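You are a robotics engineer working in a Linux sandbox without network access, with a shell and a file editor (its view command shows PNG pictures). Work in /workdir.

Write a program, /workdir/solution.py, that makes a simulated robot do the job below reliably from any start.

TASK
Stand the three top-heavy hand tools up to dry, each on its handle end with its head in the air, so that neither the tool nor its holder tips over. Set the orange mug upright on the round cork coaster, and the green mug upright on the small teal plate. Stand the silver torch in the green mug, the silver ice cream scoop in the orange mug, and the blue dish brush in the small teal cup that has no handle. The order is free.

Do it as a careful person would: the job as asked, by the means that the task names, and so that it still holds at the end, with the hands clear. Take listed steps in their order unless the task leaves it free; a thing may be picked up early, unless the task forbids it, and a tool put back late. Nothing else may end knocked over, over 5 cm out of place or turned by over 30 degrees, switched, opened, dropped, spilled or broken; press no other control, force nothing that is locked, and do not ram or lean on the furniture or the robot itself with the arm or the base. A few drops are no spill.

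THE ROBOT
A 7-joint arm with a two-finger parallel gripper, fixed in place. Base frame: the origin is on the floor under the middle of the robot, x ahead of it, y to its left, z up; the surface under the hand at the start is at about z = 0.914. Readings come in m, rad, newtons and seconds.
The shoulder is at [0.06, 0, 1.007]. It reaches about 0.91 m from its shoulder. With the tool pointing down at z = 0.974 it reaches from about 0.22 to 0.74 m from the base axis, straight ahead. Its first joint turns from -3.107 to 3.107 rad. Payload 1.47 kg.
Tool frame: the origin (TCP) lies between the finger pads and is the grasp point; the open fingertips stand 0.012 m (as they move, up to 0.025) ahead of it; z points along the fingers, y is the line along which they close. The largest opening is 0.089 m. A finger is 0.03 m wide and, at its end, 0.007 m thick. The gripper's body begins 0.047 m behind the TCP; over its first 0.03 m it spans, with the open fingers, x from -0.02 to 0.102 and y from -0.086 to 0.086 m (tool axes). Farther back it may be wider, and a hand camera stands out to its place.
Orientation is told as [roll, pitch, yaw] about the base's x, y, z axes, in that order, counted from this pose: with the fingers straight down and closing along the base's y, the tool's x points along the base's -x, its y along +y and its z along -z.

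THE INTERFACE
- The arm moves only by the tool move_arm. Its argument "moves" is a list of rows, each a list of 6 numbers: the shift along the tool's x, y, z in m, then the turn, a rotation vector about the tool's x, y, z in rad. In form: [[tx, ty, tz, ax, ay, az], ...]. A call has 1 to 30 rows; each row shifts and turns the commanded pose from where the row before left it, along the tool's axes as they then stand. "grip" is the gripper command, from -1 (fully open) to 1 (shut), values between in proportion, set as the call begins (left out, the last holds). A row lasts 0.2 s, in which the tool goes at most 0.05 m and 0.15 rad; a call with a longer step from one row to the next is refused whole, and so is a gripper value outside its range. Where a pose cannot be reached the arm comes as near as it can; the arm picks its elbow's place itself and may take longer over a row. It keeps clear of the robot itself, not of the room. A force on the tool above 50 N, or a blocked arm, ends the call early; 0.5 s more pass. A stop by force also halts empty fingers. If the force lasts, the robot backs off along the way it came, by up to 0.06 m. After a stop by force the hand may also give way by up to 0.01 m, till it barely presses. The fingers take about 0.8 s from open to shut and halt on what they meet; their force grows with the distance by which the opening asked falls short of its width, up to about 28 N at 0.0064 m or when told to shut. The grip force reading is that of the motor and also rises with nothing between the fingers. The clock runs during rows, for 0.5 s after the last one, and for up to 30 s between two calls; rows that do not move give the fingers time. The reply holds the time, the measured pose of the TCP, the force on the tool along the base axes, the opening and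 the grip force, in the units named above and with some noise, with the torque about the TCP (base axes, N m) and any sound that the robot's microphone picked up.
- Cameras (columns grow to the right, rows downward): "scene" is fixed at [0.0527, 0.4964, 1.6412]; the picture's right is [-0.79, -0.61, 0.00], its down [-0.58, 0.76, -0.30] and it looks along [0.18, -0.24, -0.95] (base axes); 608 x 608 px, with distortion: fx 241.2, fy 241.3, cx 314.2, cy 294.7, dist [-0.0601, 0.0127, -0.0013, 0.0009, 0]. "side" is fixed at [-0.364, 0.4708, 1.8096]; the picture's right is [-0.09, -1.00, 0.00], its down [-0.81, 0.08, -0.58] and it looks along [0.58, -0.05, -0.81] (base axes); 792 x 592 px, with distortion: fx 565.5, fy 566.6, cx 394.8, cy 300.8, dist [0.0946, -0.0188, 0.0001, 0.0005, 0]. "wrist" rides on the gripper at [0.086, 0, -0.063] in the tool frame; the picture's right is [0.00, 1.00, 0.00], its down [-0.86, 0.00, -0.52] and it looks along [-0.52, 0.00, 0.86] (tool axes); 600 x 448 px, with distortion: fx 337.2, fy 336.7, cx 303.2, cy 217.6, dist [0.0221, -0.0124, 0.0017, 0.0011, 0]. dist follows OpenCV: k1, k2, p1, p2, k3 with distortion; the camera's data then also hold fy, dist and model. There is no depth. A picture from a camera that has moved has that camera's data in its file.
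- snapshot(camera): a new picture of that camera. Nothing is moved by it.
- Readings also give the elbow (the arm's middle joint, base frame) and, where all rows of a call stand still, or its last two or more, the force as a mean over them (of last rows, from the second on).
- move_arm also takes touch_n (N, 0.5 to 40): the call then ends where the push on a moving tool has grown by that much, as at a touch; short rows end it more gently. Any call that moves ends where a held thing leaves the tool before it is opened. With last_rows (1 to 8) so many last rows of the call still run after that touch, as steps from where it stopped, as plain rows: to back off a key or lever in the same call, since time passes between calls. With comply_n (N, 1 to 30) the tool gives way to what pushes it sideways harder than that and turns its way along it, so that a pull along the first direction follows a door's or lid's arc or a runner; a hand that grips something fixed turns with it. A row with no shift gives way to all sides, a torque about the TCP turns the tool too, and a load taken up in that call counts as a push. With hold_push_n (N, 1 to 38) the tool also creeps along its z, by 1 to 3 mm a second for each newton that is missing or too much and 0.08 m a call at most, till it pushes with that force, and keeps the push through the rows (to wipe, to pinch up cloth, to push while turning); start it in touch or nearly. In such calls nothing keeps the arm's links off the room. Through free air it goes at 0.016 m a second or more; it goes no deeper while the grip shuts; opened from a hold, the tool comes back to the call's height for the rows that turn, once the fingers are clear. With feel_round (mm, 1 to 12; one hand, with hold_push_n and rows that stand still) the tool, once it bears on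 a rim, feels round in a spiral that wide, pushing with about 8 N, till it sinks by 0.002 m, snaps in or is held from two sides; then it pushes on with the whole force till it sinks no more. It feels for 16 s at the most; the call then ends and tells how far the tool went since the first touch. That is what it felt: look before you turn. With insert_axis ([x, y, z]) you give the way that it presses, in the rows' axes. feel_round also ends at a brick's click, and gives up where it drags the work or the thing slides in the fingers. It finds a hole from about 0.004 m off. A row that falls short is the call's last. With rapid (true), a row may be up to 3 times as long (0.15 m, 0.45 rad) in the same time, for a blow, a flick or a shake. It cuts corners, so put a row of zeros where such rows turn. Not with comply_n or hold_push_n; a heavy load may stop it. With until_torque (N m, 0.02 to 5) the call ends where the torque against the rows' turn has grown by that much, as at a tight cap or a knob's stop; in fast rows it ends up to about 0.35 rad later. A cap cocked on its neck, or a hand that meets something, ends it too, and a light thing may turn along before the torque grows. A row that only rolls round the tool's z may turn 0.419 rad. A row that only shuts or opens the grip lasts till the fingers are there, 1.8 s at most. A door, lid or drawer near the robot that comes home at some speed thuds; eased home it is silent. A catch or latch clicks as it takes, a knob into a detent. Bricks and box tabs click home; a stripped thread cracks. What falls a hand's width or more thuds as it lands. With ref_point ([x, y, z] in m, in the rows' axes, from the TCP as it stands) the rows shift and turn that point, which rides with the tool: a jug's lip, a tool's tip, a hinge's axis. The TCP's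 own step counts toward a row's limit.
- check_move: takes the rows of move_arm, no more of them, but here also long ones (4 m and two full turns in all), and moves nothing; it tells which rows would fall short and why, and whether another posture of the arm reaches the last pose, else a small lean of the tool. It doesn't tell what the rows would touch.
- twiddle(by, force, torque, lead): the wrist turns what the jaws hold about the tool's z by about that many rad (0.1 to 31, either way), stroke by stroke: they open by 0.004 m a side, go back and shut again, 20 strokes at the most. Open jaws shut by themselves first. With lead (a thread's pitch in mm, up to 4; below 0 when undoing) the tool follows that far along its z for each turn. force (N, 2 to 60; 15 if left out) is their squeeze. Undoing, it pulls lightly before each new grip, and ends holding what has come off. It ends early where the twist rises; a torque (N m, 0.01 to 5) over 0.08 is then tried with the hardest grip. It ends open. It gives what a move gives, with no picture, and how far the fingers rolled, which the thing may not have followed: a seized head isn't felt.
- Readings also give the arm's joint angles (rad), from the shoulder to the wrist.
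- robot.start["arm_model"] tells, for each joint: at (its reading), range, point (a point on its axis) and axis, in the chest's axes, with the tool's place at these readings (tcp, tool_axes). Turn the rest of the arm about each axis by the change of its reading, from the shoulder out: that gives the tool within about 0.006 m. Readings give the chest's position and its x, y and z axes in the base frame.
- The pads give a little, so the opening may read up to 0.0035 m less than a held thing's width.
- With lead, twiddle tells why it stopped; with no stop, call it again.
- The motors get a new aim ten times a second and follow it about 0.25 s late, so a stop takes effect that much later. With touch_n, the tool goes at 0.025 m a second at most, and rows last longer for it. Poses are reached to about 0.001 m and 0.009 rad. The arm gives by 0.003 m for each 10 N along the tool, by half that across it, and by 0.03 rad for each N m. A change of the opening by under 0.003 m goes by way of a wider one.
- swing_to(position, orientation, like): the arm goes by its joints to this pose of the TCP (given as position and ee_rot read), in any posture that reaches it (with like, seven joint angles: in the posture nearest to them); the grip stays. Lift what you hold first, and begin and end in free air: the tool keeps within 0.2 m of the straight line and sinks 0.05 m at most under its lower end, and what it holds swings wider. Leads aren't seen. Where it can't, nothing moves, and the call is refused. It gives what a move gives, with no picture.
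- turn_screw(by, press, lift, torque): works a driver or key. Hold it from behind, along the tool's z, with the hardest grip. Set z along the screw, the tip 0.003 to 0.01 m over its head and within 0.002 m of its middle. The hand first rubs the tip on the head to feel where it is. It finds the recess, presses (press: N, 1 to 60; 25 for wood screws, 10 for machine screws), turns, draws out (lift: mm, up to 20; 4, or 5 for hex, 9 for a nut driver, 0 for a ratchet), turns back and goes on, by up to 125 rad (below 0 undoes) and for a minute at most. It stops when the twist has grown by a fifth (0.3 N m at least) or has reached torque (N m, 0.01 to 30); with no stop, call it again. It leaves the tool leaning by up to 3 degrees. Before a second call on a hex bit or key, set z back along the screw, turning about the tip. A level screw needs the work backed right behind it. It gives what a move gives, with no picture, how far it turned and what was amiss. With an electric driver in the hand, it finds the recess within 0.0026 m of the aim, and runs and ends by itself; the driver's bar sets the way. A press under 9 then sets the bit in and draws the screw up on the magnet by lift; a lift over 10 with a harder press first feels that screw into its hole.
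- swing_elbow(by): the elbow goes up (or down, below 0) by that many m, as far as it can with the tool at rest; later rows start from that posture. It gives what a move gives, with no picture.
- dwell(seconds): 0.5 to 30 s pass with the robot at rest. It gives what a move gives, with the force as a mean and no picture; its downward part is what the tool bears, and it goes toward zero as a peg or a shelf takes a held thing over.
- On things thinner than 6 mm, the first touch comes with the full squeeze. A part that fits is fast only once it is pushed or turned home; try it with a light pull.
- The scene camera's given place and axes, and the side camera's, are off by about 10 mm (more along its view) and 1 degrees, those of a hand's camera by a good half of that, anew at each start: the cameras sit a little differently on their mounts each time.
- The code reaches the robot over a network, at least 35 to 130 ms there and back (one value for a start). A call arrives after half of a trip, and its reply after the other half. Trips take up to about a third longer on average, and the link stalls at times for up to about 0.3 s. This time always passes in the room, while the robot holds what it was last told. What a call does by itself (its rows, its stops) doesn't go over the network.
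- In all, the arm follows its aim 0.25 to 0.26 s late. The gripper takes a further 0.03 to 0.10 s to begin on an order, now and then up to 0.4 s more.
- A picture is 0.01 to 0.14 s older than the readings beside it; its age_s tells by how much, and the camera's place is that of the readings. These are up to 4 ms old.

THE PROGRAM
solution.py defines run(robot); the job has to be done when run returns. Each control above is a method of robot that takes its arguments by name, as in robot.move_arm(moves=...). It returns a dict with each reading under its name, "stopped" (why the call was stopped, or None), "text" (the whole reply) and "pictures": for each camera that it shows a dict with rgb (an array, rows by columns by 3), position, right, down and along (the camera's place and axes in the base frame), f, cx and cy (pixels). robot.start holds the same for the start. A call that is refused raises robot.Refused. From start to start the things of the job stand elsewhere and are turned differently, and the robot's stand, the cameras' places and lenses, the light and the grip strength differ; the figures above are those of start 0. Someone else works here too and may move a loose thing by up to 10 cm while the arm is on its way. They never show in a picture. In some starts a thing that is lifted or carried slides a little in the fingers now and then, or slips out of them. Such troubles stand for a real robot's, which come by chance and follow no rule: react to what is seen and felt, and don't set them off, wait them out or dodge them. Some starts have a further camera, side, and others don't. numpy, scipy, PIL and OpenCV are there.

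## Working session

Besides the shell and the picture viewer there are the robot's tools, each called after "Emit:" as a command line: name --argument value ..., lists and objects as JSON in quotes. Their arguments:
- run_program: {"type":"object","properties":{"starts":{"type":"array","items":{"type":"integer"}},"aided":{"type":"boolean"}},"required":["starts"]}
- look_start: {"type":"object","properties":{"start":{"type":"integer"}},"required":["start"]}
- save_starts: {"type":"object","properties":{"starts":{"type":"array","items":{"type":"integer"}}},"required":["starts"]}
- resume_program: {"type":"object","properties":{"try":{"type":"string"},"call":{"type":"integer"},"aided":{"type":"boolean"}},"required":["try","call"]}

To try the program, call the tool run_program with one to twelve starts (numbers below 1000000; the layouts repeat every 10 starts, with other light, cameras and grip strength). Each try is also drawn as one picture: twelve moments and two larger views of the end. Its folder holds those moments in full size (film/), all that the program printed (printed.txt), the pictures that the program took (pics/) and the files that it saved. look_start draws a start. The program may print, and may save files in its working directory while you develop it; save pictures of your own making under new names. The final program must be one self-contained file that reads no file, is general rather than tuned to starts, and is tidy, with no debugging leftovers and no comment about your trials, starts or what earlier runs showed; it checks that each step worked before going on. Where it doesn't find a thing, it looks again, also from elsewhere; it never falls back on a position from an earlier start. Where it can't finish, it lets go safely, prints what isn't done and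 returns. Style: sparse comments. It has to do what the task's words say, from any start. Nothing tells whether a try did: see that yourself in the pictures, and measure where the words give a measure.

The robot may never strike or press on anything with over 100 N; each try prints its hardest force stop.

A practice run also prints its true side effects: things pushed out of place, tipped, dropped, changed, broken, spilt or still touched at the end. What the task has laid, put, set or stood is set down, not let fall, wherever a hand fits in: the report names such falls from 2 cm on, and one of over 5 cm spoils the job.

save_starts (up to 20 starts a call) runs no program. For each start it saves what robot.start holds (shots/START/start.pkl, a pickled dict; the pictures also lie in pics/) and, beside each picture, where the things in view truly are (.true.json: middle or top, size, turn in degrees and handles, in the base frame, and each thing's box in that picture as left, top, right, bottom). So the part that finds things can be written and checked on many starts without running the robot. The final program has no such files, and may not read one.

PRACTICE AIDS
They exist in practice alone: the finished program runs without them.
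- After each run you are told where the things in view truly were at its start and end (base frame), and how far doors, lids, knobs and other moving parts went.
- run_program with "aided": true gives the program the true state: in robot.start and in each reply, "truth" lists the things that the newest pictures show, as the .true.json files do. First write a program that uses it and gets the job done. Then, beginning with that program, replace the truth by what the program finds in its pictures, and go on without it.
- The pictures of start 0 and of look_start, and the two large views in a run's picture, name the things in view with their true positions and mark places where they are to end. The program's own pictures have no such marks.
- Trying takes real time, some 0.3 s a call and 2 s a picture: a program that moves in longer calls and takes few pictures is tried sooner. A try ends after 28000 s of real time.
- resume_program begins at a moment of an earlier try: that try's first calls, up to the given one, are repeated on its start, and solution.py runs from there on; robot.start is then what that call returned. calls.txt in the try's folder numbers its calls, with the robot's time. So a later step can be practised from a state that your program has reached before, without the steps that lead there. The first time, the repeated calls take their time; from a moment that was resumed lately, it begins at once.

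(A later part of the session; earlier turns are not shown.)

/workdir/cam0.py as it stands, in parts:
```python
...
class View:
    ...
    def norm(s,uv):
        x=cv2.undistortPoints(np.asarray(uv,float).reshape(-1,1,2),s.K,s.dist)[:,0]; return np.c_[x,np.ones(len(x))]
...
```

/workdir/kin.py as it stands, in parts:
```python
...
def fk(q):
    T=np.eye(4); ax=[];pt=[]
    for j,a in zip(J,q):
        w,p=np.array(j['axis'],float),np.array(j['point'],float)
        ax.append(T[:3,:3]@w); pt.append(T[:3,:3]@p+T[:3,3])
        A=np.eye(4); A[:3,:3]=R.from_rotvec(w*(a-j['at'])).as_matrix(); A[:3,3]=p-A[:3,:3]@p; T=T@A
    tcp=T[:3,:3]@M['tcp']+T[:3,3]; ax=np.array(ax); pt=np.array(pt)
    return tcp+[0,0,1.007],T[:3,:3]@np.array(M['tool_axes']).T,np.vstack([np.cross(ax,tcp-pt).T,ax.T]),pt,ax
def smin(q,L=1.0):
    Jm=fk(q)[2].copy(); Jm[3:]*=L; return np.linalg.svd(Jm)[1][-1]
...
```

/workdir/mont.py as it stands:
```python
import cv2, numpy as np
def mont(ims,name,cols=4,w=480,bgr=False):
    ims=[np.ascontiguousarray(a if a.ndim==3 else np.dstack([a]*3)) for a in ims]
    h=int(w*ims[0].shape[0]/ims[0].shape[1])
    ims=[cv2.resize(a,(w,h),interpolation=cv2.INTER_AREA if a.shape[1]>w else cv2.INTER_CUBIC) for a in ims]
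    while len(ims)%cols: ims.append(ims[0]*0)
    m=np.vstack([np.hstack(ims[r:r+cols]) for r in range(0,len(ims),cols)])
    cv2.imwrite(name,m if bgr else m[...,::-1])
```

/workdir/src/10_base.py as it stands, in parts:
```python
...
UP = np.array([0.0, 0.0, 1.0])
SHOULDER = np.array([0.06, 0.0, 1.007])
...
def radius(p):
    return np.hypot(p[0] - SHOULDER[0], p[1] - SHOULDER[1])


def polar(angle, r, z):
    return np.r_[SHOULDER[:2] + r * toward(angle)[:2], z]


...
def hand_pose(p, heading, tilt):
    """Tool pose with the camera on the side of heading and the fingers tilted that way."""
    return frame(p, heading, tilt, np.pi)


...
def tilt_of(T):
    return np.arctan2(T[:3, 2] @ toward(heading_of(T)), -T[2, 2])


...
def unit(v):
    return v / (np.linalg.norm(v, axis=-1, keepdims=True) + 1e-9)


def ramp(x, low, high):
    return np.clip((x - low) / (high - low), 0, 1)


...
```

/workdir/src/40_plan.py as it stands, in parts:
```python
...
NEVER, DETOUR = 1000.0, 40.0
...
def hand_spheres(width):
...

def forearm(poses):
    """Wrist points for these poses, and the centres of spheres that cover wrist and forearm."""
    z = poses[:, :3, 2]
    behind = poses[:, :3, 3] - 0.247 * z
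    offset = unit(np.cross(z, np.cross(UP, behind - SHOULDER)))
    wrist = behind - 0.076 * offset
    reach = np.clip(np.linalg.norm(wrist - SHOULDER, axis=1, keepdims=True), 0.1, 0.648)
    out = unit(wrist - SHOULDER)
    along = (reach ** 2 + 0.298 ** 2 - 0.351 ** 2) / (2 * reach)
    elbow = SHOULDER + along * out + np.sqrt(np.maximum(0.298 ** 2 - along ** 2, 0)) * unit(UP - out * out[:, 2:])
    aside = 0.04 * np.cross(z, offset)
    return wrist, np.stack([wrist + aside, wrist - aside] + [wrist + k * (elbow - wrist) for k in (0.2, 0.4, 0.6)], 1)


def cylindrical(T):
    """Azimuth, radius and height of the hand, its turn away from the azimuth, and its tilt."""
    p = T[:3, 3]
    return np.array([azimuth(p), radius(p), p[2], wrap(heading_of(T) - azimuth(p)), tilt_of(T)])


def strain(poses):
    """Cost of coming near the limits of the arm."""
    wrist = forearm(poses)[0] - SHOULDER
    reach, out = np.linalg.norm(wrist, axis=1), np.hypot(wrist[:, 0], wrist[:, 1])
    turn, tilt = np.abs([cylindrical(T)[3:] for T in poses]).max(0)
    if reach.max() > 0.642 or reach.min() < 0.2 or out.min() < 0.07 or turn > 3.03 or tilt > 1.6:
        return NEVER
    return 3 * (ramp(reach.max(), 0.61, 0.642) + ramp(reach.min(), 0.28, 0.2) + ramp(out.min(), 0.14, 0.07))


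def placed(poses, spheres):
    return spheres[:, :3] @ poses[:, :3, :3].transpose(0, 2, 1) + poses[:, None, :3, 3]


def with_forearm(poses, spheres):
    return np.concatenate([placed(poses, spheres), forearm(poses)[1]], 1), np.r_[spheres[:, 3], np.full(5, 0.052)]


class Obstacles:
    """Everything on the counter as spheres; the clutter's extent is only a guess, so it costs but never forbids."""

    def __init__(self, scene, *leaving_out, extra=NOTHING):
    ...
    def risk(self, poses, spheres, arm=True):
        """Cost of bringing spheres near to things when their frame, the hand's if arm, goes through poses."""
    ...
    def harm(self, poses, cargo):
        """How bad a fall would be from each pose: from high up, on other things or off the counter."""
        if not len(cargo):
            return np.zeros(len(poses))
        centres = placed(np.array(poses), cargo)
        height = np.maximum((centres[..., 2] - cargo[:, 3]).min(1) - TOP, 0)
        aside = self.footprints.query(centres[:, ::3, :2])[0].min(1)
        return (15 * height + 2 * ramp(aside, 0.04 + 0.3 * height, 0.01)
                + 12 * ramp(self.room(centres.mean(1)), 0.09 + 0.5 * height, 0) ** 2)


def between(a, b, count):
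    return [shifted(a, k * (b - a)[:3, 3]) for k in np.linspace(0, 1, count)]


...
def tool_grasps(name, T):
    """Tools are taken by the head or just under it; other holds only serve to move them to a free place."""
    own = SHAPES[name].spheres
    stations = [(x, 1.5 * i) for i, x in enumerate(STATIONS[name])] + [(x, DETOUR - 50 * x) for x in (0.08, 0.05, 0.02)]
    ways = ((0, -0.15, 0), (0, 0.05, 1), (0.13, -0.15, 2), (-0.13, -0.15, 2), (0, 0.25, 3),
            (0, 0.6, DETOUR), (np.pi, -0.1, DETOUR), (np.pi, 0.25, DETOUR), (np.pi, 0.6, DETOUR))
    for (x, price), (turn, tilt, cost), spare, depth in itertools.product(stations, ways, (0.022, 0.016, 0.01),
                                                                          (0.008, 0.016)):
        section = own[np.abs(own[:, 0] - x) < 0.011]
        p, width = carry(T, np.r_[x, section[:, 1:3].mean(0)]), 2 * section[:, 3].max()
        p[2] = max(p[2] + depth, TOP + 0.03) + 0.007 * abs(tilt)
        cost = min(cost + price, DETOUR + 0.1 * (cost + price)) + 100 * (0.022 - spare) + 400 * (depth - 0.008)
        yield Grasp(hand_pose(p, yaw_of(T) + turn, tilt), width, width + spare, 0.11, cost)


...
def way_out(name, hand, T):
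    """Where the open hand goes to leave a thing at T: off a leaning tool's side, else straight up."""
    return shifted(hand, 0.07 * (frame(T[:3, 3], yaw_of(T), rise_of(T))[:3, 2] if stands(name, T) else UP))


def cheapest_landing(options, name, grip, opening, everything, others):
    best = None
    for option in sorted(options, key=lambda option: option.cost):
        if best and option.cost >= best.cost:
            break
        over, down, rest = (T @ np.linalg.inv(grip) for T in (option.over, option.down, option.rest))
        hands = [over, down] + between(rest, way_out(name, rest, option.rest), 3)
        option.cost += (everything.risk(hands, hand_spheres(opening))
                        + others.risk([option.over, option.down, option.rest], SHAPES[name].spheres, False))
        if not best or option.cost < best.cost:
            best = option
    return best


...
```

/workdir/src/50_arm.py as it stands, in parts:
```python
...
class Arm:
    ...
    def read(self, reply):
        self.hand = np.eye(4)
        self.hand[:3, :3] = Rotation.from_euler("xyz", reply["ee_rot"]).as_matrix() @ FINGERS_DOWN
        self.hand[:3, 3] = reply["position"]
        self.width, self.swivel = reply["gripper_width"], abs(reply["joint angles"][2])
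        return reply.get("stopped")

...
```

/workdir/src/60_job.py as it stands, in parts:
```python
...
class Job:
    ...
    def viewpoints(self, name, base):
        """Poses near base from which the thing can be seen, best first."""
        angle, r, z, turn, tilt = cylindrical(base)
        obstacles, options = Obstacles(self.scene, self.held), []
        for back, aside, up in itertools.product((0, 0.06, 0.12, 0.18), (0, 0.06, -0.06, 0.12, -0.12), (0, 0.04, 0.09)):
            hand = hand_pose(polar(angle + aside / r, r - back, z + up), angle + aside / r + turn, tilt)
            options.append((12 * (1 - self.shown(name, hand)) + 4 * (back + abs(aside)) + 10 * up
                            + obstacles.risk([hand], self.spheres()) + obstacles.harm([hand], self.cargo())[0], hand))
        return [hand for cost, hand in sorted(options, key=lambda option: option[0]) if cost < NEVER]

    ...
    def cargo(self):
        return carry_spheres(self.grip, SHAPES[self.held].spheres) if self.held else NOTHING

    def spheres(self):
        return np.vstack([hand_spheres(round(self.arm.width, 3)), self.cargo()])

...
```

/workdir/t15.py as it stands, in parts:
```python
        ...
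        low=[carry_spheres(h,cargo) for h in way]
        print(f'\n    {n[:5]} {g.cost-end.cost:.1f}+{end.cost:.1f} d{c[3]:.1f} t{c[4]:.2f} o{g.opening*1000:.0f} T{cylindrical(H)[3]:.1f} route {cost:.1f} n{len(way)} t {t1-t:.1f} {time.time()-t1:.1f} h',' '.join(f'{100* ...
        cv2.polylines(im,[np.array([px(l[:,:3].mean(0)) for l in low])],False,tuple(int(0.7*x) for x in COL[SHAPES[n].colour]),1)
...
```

```bash
cd /workdir; python - <<'E'
from kin import *
J6=np.arange(0.3,-0.75,-0.1)
print('     ',*[f'{j:5.1f}' for j in J6])
for j2 in np.arange(-0.5,0.55,0.1):
    print(f'{j2:5.1f}',*[f'{1000*smin([0,j2,0,2.1-1.3*j2,0,j6,0]):5.0f}' for j6 in J6])
# posture of landings
from dev import *; from S import *
from scipy.optimize import least_squares as ls
def ik(r,z,t):
    H=hand_pose(polar(0,r,z),0,t)
    f=lambda x:(lambda k:np.r_[k[0]-H[:3,3],k[1][:,2]-H[:3,2]])(fk([0,x[0],0,x[1],0,x[2],0]))
    return ls(f,[0,2,0]).x
for t in (0.8,1.13,1.33,1.5):
  for z in (1.16,1.05):
    print(t,z,*[(lambda q:f'| r{r:.2f} {q[0]:5.2f} {q[2]:5.2f} s{1000*smin([0,q[0],0,q[1],0,q[2],0]):3.0f}')(ik(r,z,t)) for r in (0.45,0.55,0.6,0.65,0.7,0.78)])
E
```

```text
        0.3   0.2   0.1  -0.0  -0.1  -0.2  -0.3  -0.4  -0.5  -0.6  -0.7
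 -0.5   170   164   145   129   117   108   103   101   102   105   109
 -0.4   173   149   128   111    99    91    88    90    95   102   109
 -0.3   157   132   109    90    77    71    71    77    86    97   108
 -0.2   143   115    90    69    54    48    53    64    79    94   108
 -0.1   133   104    76    51    31    25    37    55    74    92   110
 -0.0   129    99    71    44    18     7    31    53    75    95   114
  0.1   132   103    76    51    30    25    39    59    80   101   121
  0.2   140   113    88    67    51    46    54    70    89   109   129
  0.3   152   127   104    85    71    66    71    83   100   118   138
  0.4   142   143   121   103    90    84    86    96   110   128   146
  0.5   129   129   130   119   106    99    99   107   120   131   131
0.8 1.16 | r0.45 -0.63  0.56 s205 | r0.55 -0.28  0.47 s186 | r0.60 -0.11  0.47 s172 | r0.65  0.06  0.49 s161 | r0.70  0.23  0.54 s139 | r0.78  0.57  0.70 s 84
0.8 1.05 | r0.45 -0.56  0.21 s172 | r0.55 -0.19  0.15 s100 | r0.60 -0.02  0.16 s 88 | r0.65  0.13  0.19 s105 | r0.70  0.29  0.24 s140 | r0.78  0.58  0.39 s121
1.13 1.16 | r0.45 -0.71  0.03 s159 | r0.55 -0.31 -0.09 s 81 | r0.60 -0.14 -0.09 s 41 | r0.65  0.02 -0.08 s 24 | r0.70  0.18 -0.04 s 56 | r0.78  0.46  0.08 s125
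1.13 1.05 | r0.45 -0.49 -0.40 s 98 | r0.55 -0.11 -0.45 s 70 | r0.60  0.04 -0.43 s 66 | r0.65  0.18 -0.38 s 71 | r0.70  0.33 -0.32 s 85 | r0.78  0.57 -0.19 s118
1.33 1.16 | r0.45 -0.65 -0.35 s117 | r0.55 -0.25 -0.45 s 77 | r0.60 -0.08 -0.45 s 66 | r0.65  0.08 -0.42 s 64 | r0.70  0.23 -0.38 s 73 | r0.78  0.49 -0.26 s101
1.33 1.05 | r0.45 -0.30 -0.85 s104 | r0.55  0.03 -0.83 s130 | r0.60  0.16 -0.79 s137 | r0.65  0.29 -0.73 s142 | r0.70  0.42 -0.65 s144 | r0.78  0.64 -0.50 s144
1.5 1.16 | r0.45 -0.52 -0.71 s105 | r0.55 -0.14 -0.77 s116 | r0.60  0.02 -0.75 s122 | r0.65  0.17 -0.71 s127 | r0.70  0.31 -0.65 s131 | r0.78  0.56 -0.52 s133
1.5 1.05 | r0.45 -0.06 -1.24 s126 | r0.55  0.19 -1.14 s170 | r0.60  0.30 -1.07 s183 | r0.65  0.41 -1.00 s190 | r0.70  0.53 -0.91 s188 | r0.78  0.74 -0.74 s152
```

```bash
cd /workdir; python - <<'E'
p='src/40_plan.py'; s=open(p).read()
a=s.index('def forearm('); b=s.index('def cylindrical')
s=s[:a]+'''def elbow_and_wrist(poses):
    """Where these joints are for each pose of the hand, with the elbow high."""
    z = poses[:, :3, 2]
    behind = poses[:, :3, 3] - 0.247 * z
    wrist = behind - 0.076 * unit(np.cross(z, np.cross(UP, behind - SHOULDER)))
    reach = np.clip(np.linalg.norm(wrist - SHOULDER, axis=1, keepdims=True), 0.1, 0.648)
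    out = unit(wrist - SHOULDER)
    along = (reach ** 2 + 0.298 ** 2 - 0.351 ** 2) / (2 * reach)
    aside = np.sqrt(np.maximum(0.298 ** 2 - along ** 2, 0))
    return SHOULDER + along * out + aside * unit(UP - out * out[:, 2:]), wrist


'''+s[b:]
a=s.index('def strain('); b=s.index('def placed')
s=s[:a]+'''def strain(poses):
    """Cost of nearing the arm's limits, or its singular posture: upper arm upright, hand in line with the forearm."""
    elbow, wrist = elbow_and_wrist(poses)
    reach, out = np.linalg.norm(wrist - SHOULDER, axis=1), radius(wrist.T)
    turn, tilt = np.abs([cylindrical(T)[3:] for T in poses]).max(0)
    if reach.max() > 0.642 or reach.min() < 0.2 or out.min() < 0.07 or turn > 3.03 or tilt > 1.65:
        return NEVER
    slant = ((elbow - SHOULDER) * (wrist - SHOULDER))[:, :2].sum(1) / out / 0.293 - 0.18
    singular = np.hypot(slant, np.linalg.norm(poses[:, :3, 2] - unit(wrist - elbow), axis=1)).min()
    return (3 * (ramp(reach.max(), 0.61, 0.642) + ramp(reach.min(), 0.28, 0.2) + ramp(out.min(), 0.14, 0.07))
            + 12 * ramp(singular, 0.3, 0.1))


'''+s[b:]
s=s.replace('''def with_forearm(poses, spheres):
    return np.concatenate([placed(poses, spheres), forearm(poses)[1]], 1), np.r_[spheres[:, 3], np.full(5, 0.052)]
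''','''def with_forearm(poses, spheres):
    """Centres and radii of the spheres at each pose of the hand, and of five more that cover wrist and forearm."""
    elbow, wrist = elbow_and_wrist(poses)
    aside = 0.04 * unit(np.cross(UP, wrist - SHOULDER))
    forearm = np.stack([wrist + aside, wrist - aside] + [wrist + k * (elbow - wrist) for k in (0.2, 0.4, 0.6)], 1)
    return np.concatenate([placed(poses, spheres), forearm], 1), np.r_[spheres[:, 3], np.full(5, 0.052)]
''')
s=s.replace("ways = ((0, -0.15, 0), (0, 0.05, 1), (0.13, -0.15, 2), (-0.13, -0.15, 2), (0, 0.25, 3),","ways = ((0, 0.07, 0), (0, -0.15, 0.5), (0.13, 0.07, 2), (-0.13, 0.07, 2), (0, 0.25, 2),")
open(p,'w').write(s)
E
sed -i "s/route {cost:.1f} n/route {cost:.1f} st {strain(np.array(way)):.1f} n/" t15.py; python t15.py | cut -c1-150; grep -n "forearm(" src/*
```

```text
1 order 3.8s 
    green 0.0+0.0 d0.1 t0.70 o36 T0.0 route 8.7 st 0.0 n26 t 0.0 1.2 h 4 4 4 4 4 4 4 4 3 5 5 5 4
    orang 0.0+0.0 d0.1 t0.70 o36 T0.1 route 3.3 st 0.0 n11 t 0.0 0.6 h 4 4 4 4 4 4
    dish  0.0+1.9 d1.5 t0.07 o51 T-0.3 route 6.9 st 0.0 n44 t 0.1 0.8 h 4 4 4 4 4 4 4 4 3 2 2 2 2 2 3 4 6 7 9 10 10 10
    torch 0.5+2.2 d-2.1 t-0.15 o67 T-0.0 route 13.2 st 0.0 n45 t 0.2 1.1 h 3 3 5 5 5 5 6 7 7 4 4 4 4 5 6 7 8 10 12 13 13 11 12
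    ice c 0.0+2.0 d-2.3 t0.07 o40 T-0.3 route 8.3 st 0.0 n34 t 0.1 1.3 h 4 4 4 4 4 4 3 2 2 2 2 2 4 7 11 13 13
2 order 4.8s 
    green 0.0+0.0 d-0.1 t0.70 o36 T-0.0 route 7.4 st 0.0 n23 t 0.0 1.1 h 3 3 3 3 3 3 3 3 5 5 3 4
    orang 0.0+0.0 d-0.1 t0.70 o36 T-0.1 route 2.6 st 0.0 n8 t 0.0 0.4 h 4 4 4 4
    dish  0.0+1.6 d1.6 t0.07 o51 T-0.3 route 7.4 st 0.0 n40 t 0.1 0.8 h 4 4 4 4 4 4 4 3 2 2 2 2 2 2 2 4 6 8 9 10
    ice c 0.0+2.7 d2.5 t0.07 o40 T0.0 route 11.6 st 0.5 n53 t 0.5 2.2 h 4 4 4 4 5 7 9 11 11 13 13 15 15 13 13 13 13 13 13 13 13 13 13 13 13 12 13
    torch 0.0+3.4 d-2.0 t0.07 o67 T-0.3 route 12.6 st 0.0 n43 t 0.3 1.5 h 3 3 3 3 3 4 5 5 4 2 2 2 2 2 4 6 8 10 12 13 11 12
3 order 3.4s 
    green 1.0+0.0 d0.0 t0.70 o36 T0.1 route 7.6 st 0.0 n20 t 0.0 1.1 h 4 4 4 4 4 4 5 5 5 4
    orang 1.2+0.0 d0.1 t0.40 o36 T0.1 route 2.9 st 0.0 n9 t 0.0 0.5 h 4 4 4 4 4
    dish  0.0+1.4 d2.5 t0.07 o51 T0.3 route 6.9 st 0.0 n41 t 0.1 0.8 h 4 4 4 4 4 4 4 3 2 2 2 2 2 3 4 6 7 9 11 9 10
    torch 0.0+3.4 d-1.5 t0.07 o67 T0.3 route 13.8 st 0.0 n47 t 0.2 1.4 h 3 3 3 3 3 3 3 3 5 7 8 9 9 7 6 6 6 4 7 9 12 13 11 12
    ice c 0.0+2.0 d-2.1 t0.07 o40 T0.3 route 9.3 st 0.0 n44 t 0.2 1.8 h 4 4 4 5 5 4 4 4 3 2 2 2 2 2 2 2 5 7 10 13 13 13
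4 order 2.0s 
    green 0.0+0.0 d0.0 t0.70 o36 T0.0 route 7.2 st 0.0 n23 t 0.0 0.9 h 3 3 3 3 3 3 3 3 5 5 3 4
    orang 0.0+0.0 d0.1 t0.70 o36 T0.1 route 3.1 st 0.0 n10 t 0.0 0.5 h 4 4 4 4 4
    ice c 0.0+2.0 d-2.2 t0.07 o40 T0.3 route 9.1 st 0.0 n43 t 0.1 1.3 h 4 4 6 9 11 8 5 4 3 4 6 8 10 12 13 13 13 13 13 13 12 13
    dish  0.0+1.2 d1.0 t0.07 o51 T0.3 route 6.7 st 0.0 n26 t 0.0 0.7 h 4 4 4 4 4 2 2 2 2 3 6 9 10
    torch 0.0+2.6 d1.2 t0.07 o67 T0.0 route 9.2 st 0.0 n26 t 0.2 0.8 h 3 3 3 3 3 2 2 2 2 6 9 13 12
5 order 2.4s 
    orang 0.0+0.0 d0.1 t0.70 o36 T0.0 route 3.8 st 0.0 n15 t 0.0 0.8 h 3 3 3 3 3 3 3 4
    green 0.0+0.0 d-0.1 t0.70 o36 T-0.0 route 6.8 st 0.0 n24 t 0.0 1.4 h 4 4 4 4 4 4 4 4 5 5 5 4
    dish  0.7+1.2 d0.2 t0.07 o51 T0.3 route 5.2 st 0.0 n26 t 0.1 0.8 h 4 4 4 5 7 8 8 8 9 10 11 9 10
    torch 0.5+2.2 d-2.0 t-0.15 o67 T0.0 route 13.0 st 0.0 n44 t 0.2 1.2 h 3 4 5 5 5 5 5 5 6 6 6 6 6 6 7 8 10 11 13 13 13 12
    ice c 0.0+0.8 d-2.2 t0.07 o40 T0.0 route 8.4 st 0.0 n37 t 0.0 1.2 h 4 4 4 4 4 4 4 2 2 2 3 5 7 9 11 13 13 11 13
6 order 2.8s 
    green 0.0+0.0 d0.0 t0.70 o36 T0.0 route 15.5 st 0.0 n24 t 0.0 1.3 h 4 9 11 11 11 4 4 4 5 5 5 4
    orang 0.0+0.0 d0.1 t0.70 o36 T0.1 route 4.0 st 0.0 n15 t 0.0 0.6 h 4 4 4 4 4 4 4 4
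    dish  0.5+0.0 d-1.6 t-0.15 o51 T0.0 route 6.2 st 0.0 n41 t 0.0 0.8 h 4 4 4 4 4 4 4 3 2 2 2 2 2 2 2 4 6 8 9 9 10
    ice c 0.0+2.0 d-2.2 t0.07 o40 T0.3 route 7.7 st 0.0 n43 t 0.1 1.6 h 4 4 4 4 4 4 4 4 3 2 3 5 7 9 10 12 13 13 13 13 12 13
    torch 0.0+3.4 d0.7 t0.07 o67 T0.3 route 8.7 st 0.0 n26 t 0.3 0.8 h 3 3 3 3 3 2 2 2 3 6 9 13 12
7 order 3.0s 
    green 0.1+0.0 d0.1 t0.70 o36 T0.1 route 9.0 st 0.0 n29 t 0.0 1.3 h 4 4 4 4 4 4 4 4 4 4 4 5 5 4 4
    torch 0.0+3.4 d-0.6 t0.07 o67 T0.3 route 8.9 st 0.0 n26 t 0.3 0.7 h 3 3 3 3 3 4 4 6 7 9 12 13 12
    orang 0.0+0.0 d-0.1 t0.70 o36 T-0.1 route 2.5 st 0.0 n8 t 0.0 0.5 h 4 4 4 4
    dish  0.0+0.9 d0.3 t0.07 o51 T0.0 route 6.7 st 1.2 n26 t 0.1 0.6 h 4 4 4 4 4 5 6 6 7 8 9 9 10
    ice c 0.0+2.0 d-2.5 t0.07 o40 T-0.3 route 9.0 st 0.0 n35 t 0.1 0.8 h 4 4 4 4 4 4 3 2 4 6 7 9 10 12 13 13 12 13
8 order 4.9s 
    green 0.0+0.0 d-0.0 t0.70 o36 T-0.1 route 12.5 st 0.0 n31 t 0.0 1.4 h 3 3 3 3 3 3 3 3 3 3 3 3 5 5 3 4
    orang 0.0+0.0 d-0.1 t0.70 o36 T-0.1 route 2.7 st 0.0 n8 t 0.0 0.6 h 4 4 4 4
    dish  0.5+1.9 d-0.3 t-0.15 o51 T0.0 route 5.7 st 0.0 n26 t 0.2 0.5 h 4 4 4 4 4 2 2 2 3 5 8 11 10
    torch 0.1+3.4 d-1.5 t0.07 o67 T-0.3 route 10.1 st 0.0 n34 t 0.2 1.2 h 3 3 3 3 3 3 3 2 3 5 6 7 9 11 13 13 12
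    ice c 0.0+2.1 d-0.8 t0.07 o40 T-0.3 route 6.4 st 0.0 n26 t 0.2 1.1 h 4 4 4 4 4 2 4 6 8 10 13 13 13
9 order 3.5s 
    green 0.0+0.0 d-0.0 t0.70 o36 T-0.0 route 11.4 st 0.0 n32 t 0.0 1.5 h 3 3 3 3 3 3 3 3 3 3 3 3 5 5 5 4
    orang 0.0+0.0 d0.1 t0.70 o36 T0.1 route 2.6 st 0.0 n8 t 0.0 0.5 h 3 3 3 4
    dish  0.0+1.2 d-2.7 t0.07 o51 T0.3 route 6.8 st 0.0 n53 t 0.1 0.9 h 4 4 4 4 4 4 4 4 4 3 2 2 2 2 2 2 2 2 2 4 5 6 8 9 9 9 10
    torch 0.0+3.4 d-2.0 t0.07 o67 T-0.3 route 12.9 st 0.0 n42 t 0.3 1.0 h 3 5 5 7 5 5 3 3 2 2 2 2 2 4 5 7 9 11 13 13 12
    ice c 0.0+2.0 d-2.2 t0.07 o40 T-0.3 route 7.9 st 0.0 n28 t 0.1 0.7 h 4 4 4 4 4 3 2 2 3 6 9 11 13 13
10 order 3.4s 
    green 0.0+0.0 d0.0 t0.70 o36 T0.0 route 10.7 st 0.0 n27 t 0.0 1.0 h 4 4 4 4 4 4 4 4 4 4 5 5 3 4
    orang 0.4+0.0 d-0.1 t0.70 o36 T-0.1 route 4.8 st 0.0 n20 t 0.0 0.6 h 3 3 3 3 3 3 3 3 3 4
    dish  0.0+2.4 d-2.7 t0.07 o51 T0.3 route 7.6 st 0.0 n55 t 0.1 0.8 h 4 4 4 4 4 4 4 4 4 4 3 2 2 2 2 2 2 2 2 2 2 4 6 7 9 9 9 10
    torch 0.5+2.2 d-2.0 t-0.15 o67 T0.0 route 10.9 st 0.0 n47 t 0.2 1.2 h 3 3 3 3 3 3 5 7 7 6 4 2 3 4 5 6 7 9 10 12 13 13 12 12
    ice c 0.0+2.0 d2.3 t0.07 o40 T-0.3 route 7.6 st 0.0 n56 t 0.1 1.7 h 4 4 4 4 4 4 4 4 4 4 3 2 2 2 2 3 5 7 9 10 11 12 13 13 13 13 12 13
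src/40_plan.py:59:def with_forearm(poses, spheres):
src/40_plan.py:86:        centres, radii = with_forearm(poses, spheres) if arm else (placed(poses, spheres), spheres[:, 3])
src/40_plan.py:95:        centres, radii = with_forearm(poses, spheres)
```

```bash
cd /workdir; python - <<'E'
p='src/40_plan.py'; s=open(p).read()
a=s.index('def strain('); b=s.index('def placed')
s=s[:a]+'''def strain(poses):
    """Cost of coming near the limits of the arm."""
    wrist = elbow_and_wrist(poses)[1]
    reach, out = np.linalg.norm(wrist - SHOULDER, axis=1), radius(wrist.T)
    turn, tilt = np.abs([cylindrical(T)[3:] for T in poses]).max(0)
    if reach.max() > 0.642 or reach.min() < 0.2 or out.min() < 0.07 or turn > 3.03 or tilt > 1.65:
        return NEVER
    return 3 * (ramp(reach.max(), 0.61, 0.642) + ramp(reach.min(), 0.28, 0.2) + ramp(out.min(), 0.14, 0.07))


def sway(poses):
    """Cost of the singular posture in which a loaded arm sways: upper arm upright, hand in line with the forearm."""
    elbow, wrist = elbow_and_wrist(poses)
    slant = ((elbow - SHOULDER) * (wrist - SHOULDER))[:, :2].sum(1) / radius(wrist.T) / 0.293 - 0.18
    bend = np.arcsin(0.999 * poses[:, 2, 2]) - np.arcsin(unit(wrist - elbow)[:, 2])
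    return 12 * ramp(np.hypot(slant, bend), 0.3, 0.1)


'''+s[b:]
s=s.replace('''        """How bad a fall would be from each pose: from high up, on other things or off the counter."""''','''        """Cost of carrying at each pose: a fall from high up, on other things or off the counter would be bad."""''')
s=s.replace('''        centres = placed(np.array(poses), cargo)
''','''        centres = placed(poses, cargo)
''')
s=s.replace("return (15 * height + 2 *","return (sway(poses) + 15 * height + 2 *")
s=s.replace("""        hands = [over, down] + between(rest, way_out(name, rest, option.rest), 3)
        option.cost += (everything.risk(hands, hand_spheres(opening))
""","""        hands = np.array([over, down] + between(rest, way_out(name, rest, option.rest), 3))
        option.cost += (everything.risk(hands, hand_spheres(opening)) + sway(hands[:3]).max()
""")
open(p,'w').write(s)
p='src/60_job.py'; s=open(p).read()
s=s.replace("obstacles.harm([hand], self.cargo())[0]","obstacles.harm(hand[None], self.cargo())[0]")
open(p,'w').write(s)
E
sed -i "s/st {strain(np.array(way)):.1f}/st {sway(np.array(way)).max():.1f}/" t15.py; python t15.py | grep -v "green\|orang" | cut -c1-70
```

```text
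1 order 4.2s 
    torch 0.0+2.2 d-2.1 t0.07 o67 T0.0 route 12.9 st 0.0 n45 t 0.1 1.1
    dish  0.0+0.5 d1.5 t0.07 o51 T0.0 route 7.1 st 2.5 n39 t 0.0 0.8 h
    ice c 0.0+3.9 d-2.3 t0.07 o40 T-0.6 route 10.5 st 10.7 n28 t 0.6 1
2 order 4.4s 
    dish  1.5+0.5 d1.7 t0.07 o36 T0.0 route 13.1 st 12.0 n35 t 0.1 0.7
    ice c 0.0+2.7 d2.5 t0.07 o40 T0.0 route 11.1 st 0.5 n53 t 0.4 1.7 
    torch 0.0+2.2 d-2.0 t0.07 o67 T0.0 route 13.9 st 3.0 n49 t 0.1 1.8
3 order 7.9s 
    dish  1.5+0.3 d2.6 t0.07 o36 T0.0 route 11.1 st 11.2 n47 t 0.2 0.9
    ice c 0.0+3.9 d-2.1 t0.07 o40 T0.0 route 11.4 st 10.1 n38 t 0.5 1.
    torch 2.0+2.2 d-1.5 t0.25 o67 T0.0 route 20.0 st 7.8 n42 t 0.3 1.1
4 order 6.7s 
    dish  1.5+0.0 d1.1 t0.07 o36 T0.0 route 14.0 st 12.0 n29 t 0.1 0.9
    torch 0.0+2.2 d1.2 t0.07 o67 T0.0 route 9.9 st 0.0 n26 t 0.2 1.1 h
    ice c 2.0+2.2 d-2.2 t0.25 o40 T0.0 route 11.3 st 3.7 n38 t 1.2 1.4
5 order 3.2s 
    dish  1.5+0.4 d0.2 t0.07 o36 T0.0 route 6.4 st 9.8 n26 t 0.1 0.7 h
    torch 0.0+2.2 d-2.0 t0.07 o67 T0.0 route 13.0 st 0.0 n44 t 0.2 1.4
    ice c 0.0+0.8 d-2.2 t0.07 o40 T0.0 route 8.4 st 0.0 n37 t 0.0 1.4 
6 order 4.0s 
    dish  0.0+0.0 d-1.6 t0.07 o51 T0.0 route 6.4 st 0.1 n41 t 0.0 1.1 
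    ice c 0.0+3.2 d-2.2 t0.07 o40 T0.6 route 8.3 st 6.2 n49 t 0.4 1.8 
    torch 0.0+2.2 d0.7 t0.07 o67 T0.0 route 8.7 st 1.3 n26 t 0.1 0.7 h
7 order 5.9s 
    dish  0.0+0.9 d0.3 t0.07 o51 T0.0 route 5.6 st 1.8 n26 t 0.1 0.6 h
    ice c 0.0+3.8 d-2.5 t0.07 o40 T0.0 route 11.3 st 11.1 n40 t 0.5 1.
    torch 2.3+2.2 d-0.6 t0.25 o67 T0.0 route 13.2 st 10.7 n26 t 0.1 0.
8 order 6.1s 
    dish  0.5+1.9 d-0.3 t-0.15 o51 T0.0 route 5.7 st 0.0 n26 t 0.1 0.4
    ice c 0.0+3.2 d-0.8 t0.07 o40 T-0.6 route 6.8 st 1.8 n26 t 0.4 0.8
    torch 2.0+2.2 d-1.5 t0.25 o67 T0.0 route 14.1 st 5.7 n40 t 0.4 1.1
9 order 6.2s 
    dish  1.5+0.0 d-2.7 t0.07 o36 T0.0 route 10.2 st 9.9 n48 t 0.1 0.6
    torch 0.0+2.7 d-2.0 t0.07 o67 T-0.0 route 14.3 st 2.8 n48 t 0.2 0.
    ice c 0.0+3.9 d-2.2 t0.07 o40 T-0.6 route 9.9 st 5.7 n26 t 0.4 0.6
10 order 2.6s 
    dish  0.0+2.2 d-2.7 t0.07 o51 T0.0 route 12.0 st 7.1 n50 t 0.1 0.6
    torch 0.0+2.2 d-2.0 t0.07 o67 T0.0 route 10.5 st 0.0 n47 t 0.1 0.8
    ice c 0.0+1.1 d2.3 t0.07 o40 T0.0 route 8.5 st 6.4 n50 t 0.0 0.9 h
```

```bash
cd /workdir; python - <<'E'
from kin import *
from dev import *; from S import *
np.set_printoptions(precision=3,suppress=True)
for j2,j6 in ((0,-0.18),(0,-0.5),(0,0.1),(0.2,-0.18),(-0.2,-0.18),(0,1.0)):
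    k=fk([0,j2,0,2.1-1.3*j2,0,j6,0]); H=np.eye(4); H[:3,:3]=k[1]; H[:3,3]=k[0]; P=H[None]
    elbow, wrist = elbow_and_wrist(P)
    slant = ((elbow - SHOULDER) * (wrist - SHOULDER))[:, :2].sum(1) / radius(wrist.T) / 0.293 - 0.18
    bend = np.arcsin(0.999 * P[:, 2, 2]) - np.arcsin(unit(wrist - elbow)[:, 2])
    print(j2,j6,slant,bend,tilt_of(H).round(2),H[:3,3],wrist,k[3][5]+[0,0,1.007],elbow,k[3][3]+[0,0,1.007])
E
```

```text
0 -0.18 [-0.001] [-0.041] 1.22 [0.705 0.    1.181] [[0.447 0.    1.194]] [0.447 0.    1.194] [[0.113 0.    1.3  ]] [0.112 0.    1.3  ]
0 -0.5 [-0.001] [0.278] 1.54 [0.696 0.    1.263] [[0.447 0.    1.194]] [0.447 0.    1.194] [[0.113 0.    1.3  ]] [0.112 0.    1.3  ]
0 0.1 [-0.001] [-0.321] 0.94 [0.692 0.    1.11 ] [[0.447 0.    1.194]] [0.447 0.    1.194] [[0.113 0.    1.3  ]] [0.112 0.    1.3  ]
0.2 -0.18 [0.194] [-0.041] 1.28 [ 0.768 -0.     1.2  ] [[ 0.51  -0.     1.198]] [0.51  0.    1.198] [[ 0.17  -0.     1.284]] [0.17  0.    1.284]
-0.2 -0.18 [-0.203] [-0.041] 1.16 [0.638 0.    1.15 ] [[0.381 0.    1.179]] [0.381 0.    1.179] [[ 0.053 -0.     1.305]] [0.053 0.    1.305]
0 1.0 [-0.] [-1.203] 0.04 [0.533 0.    0.951] [[0.447 0.    1.194]] [0.447 0.    1.194] [[0.113 0.    1.3  ]] [0.112 0.    1.3  ]
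```

```bash
cd /workdir; ls; wc -l src/*; cat mk.sh; cat hooks.py
```

```text
E.pkl
H.pkl
R0.pkl
R1.pkl
SC0.pkl
SC1.pkl
ana.py
cam0.py
col.py
dev.py
dump.py
hooks.py
kin.py
mk.sh
mont.py
pics
runs
shots
shp.py
shp2.py
solution.py
src
src_v1
start0
t1.py
t10.py
t11.py
t12.py
t13.py
t14.py
t15.py
t16.py
t2.py
t3.py
t4.py
t5.py
t6.py
t7.py
t8.py
t9.py
tri.py
v
  228 src/10_base.py
  222 src/20_camera.py
  413 src/30_finding.py
  317 src/40_plan.py
   53 src/50_arm.py
  288 src/60_job.py
 1521 total
#!/bin/bash
cd /workdir; if [ "$1" = final ]; then cat src/*.py > solution.py; else cat src/*.py hooks.py > solution.py; fi; python -c "import ast;ast.parse(open('solution.py').read())"; wc -l solution.py


# ---------------------------------------------------------------- development log (not in the final program)
import pickle, sys, time, traceback
np.set_printoptions(precision=3, suppress=True, linewidth=200)
_F = open("log.txt", "w")
_LOG = []
_DROPS = {}
def _P(*a): print(*a, file=_F, flush=True)
def _stack():
    return ">".join(f.name for f in traceback.extract_stack()[:-2] if hasattr(Job, f.name) and f.name not in ("work", "look", "move"))
class _Spy:
    def __init__(s, robot):
        s.r, s.start, s.Refused, s.last, s.n, s.job, s.t = robot, robot.start, robot.Refused, robot.start, 0, None, time.process_time()
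    def __getattr__(s, name):
        def call(**k):
            s.n += 1
            cpu = time.process_time() - s.t
            if name == "move_arm" and s.job and s.job.held and _DROPS: _maybe_drop(s, k)
            r = getattr(s.r, name)(**k)
            if name == "snapshot":
                j = s.job
                _LOG.append(dict(tag=_stack(), cam=k["camera"], pic=r["pictures"][k["camera"]], truth=r.get("truth"), n=s.n,
                                 last={a: b for a, b in s.last.items() if a not in ("pictures",)},
                                 poses={a: b.copy() for a, b in j.scene.poses.items()}, held=j.held, grip=j.grip, mount=j.mount, lost=set(j.scene.lost)))
                _P(s.n, "pic", len(_LOG) - 1, _stack())
            elif "position" in r:
                s.last = r
                _P(s.n, r["clock"], f"cpu{cpu:.1f}", name[:5], _stack(), len(k.get("moves", ())), {a: round(b, 2) for a, b in k.items() if a in ("grip", "touch_n")}, r["position"], "w", r["gripper_width"], "F", r["contact_force"],
                   "el", r["elbow"][2], "J", [round(a, 1) for a in r["joint angles"]], *(["STOP", r["stopped"][:90]] if r["stopped"] else []),
                   *[f"!! {a}: {b}" for a, b in r.items() if "reach" in a or "sound" in a or "heard" in a or "micro" in a])
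            s.t = time.process_time()
            return r
        return call
_spot = Scene.spot
def _spot2(self, views, name, least, wanted=False):
    old = self.poses.get(name)
    best = [0]
    cand = self.candidates
    def spy(*a):
        for s in cand(*a):
            best[0] = max(best[0], s.merit); yield s
    self.candidates = spy
    ok = _spot(self, views, name, least, wanted)
    del self.candidates
    T = self.poses.get(name)
    if ok and (wanted or old is None or apart(middle_of(name, old), middle_of(name, T)) > 0.004): _P("   spot", name, f"{best[0]:.2f}", middle_of(name, T), np.degrees([yaw_of(T), rise_of(T), roll_of(T)]).round())
    elif not ok and least < SURE: _P("   NOT SEEN", name, f"{best[0]:.2f}")
    return ok
Scene.spot = _spot2
_in_hand = in_hand
def in_hand(view, name, T):
    s = _in_hand(view, name, T); d = distance(shifted(T, middle_of(name, T) - T[:3, 3]), shifted(s.pose, middle_of(name, s.pose) - s.pose[:3, 3]))
    _P(f"   in_hand {s.match:.2f} moved {d[0] * 1000:.1f} mm {np.degrees(d[1]):.1f} deg"); _LOG[-1]["seen_grip"] = np.linalg.inv(view.hand) @ s.pose if s.match > 0.45 else None
    return s
_init = Trouble.__init__
def _tinit(self, *a):
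    _P("TROUBLE", *a, _stack()); Exception.__init__(self, *a)
Trouble.__init__ = _tinit
_let_go = Job.let_go
def _let_go2(self, T):
    _P(f"NOTE touch {self.held[:5]} {1000 * ((self.arm.hand @ self.grip)[2, 3] - T[2, 3]):.0f}"); _let_go(self, T)
Job.let_go = _let_go2
def run(robot):
    spy = _Spy(robot); t = time.process_time()
    try:
        spy.job = Job(spy); spy.job.work()
    except Exception:
        _P(traceback.format_exc()); print(traceback.format_exc()[-500:])
    finally:
        _P("END cpu", round(time.process_time() - t), spy.job.mount, {a: b[:3, 3] for a, b in spy.job.scene.poses.items()})
        pickle.dump(_LOG, open("log.pkl", "wb")); pickle.dump(vars(spy.job.scene), open("scene.pkl", "wb"))
```

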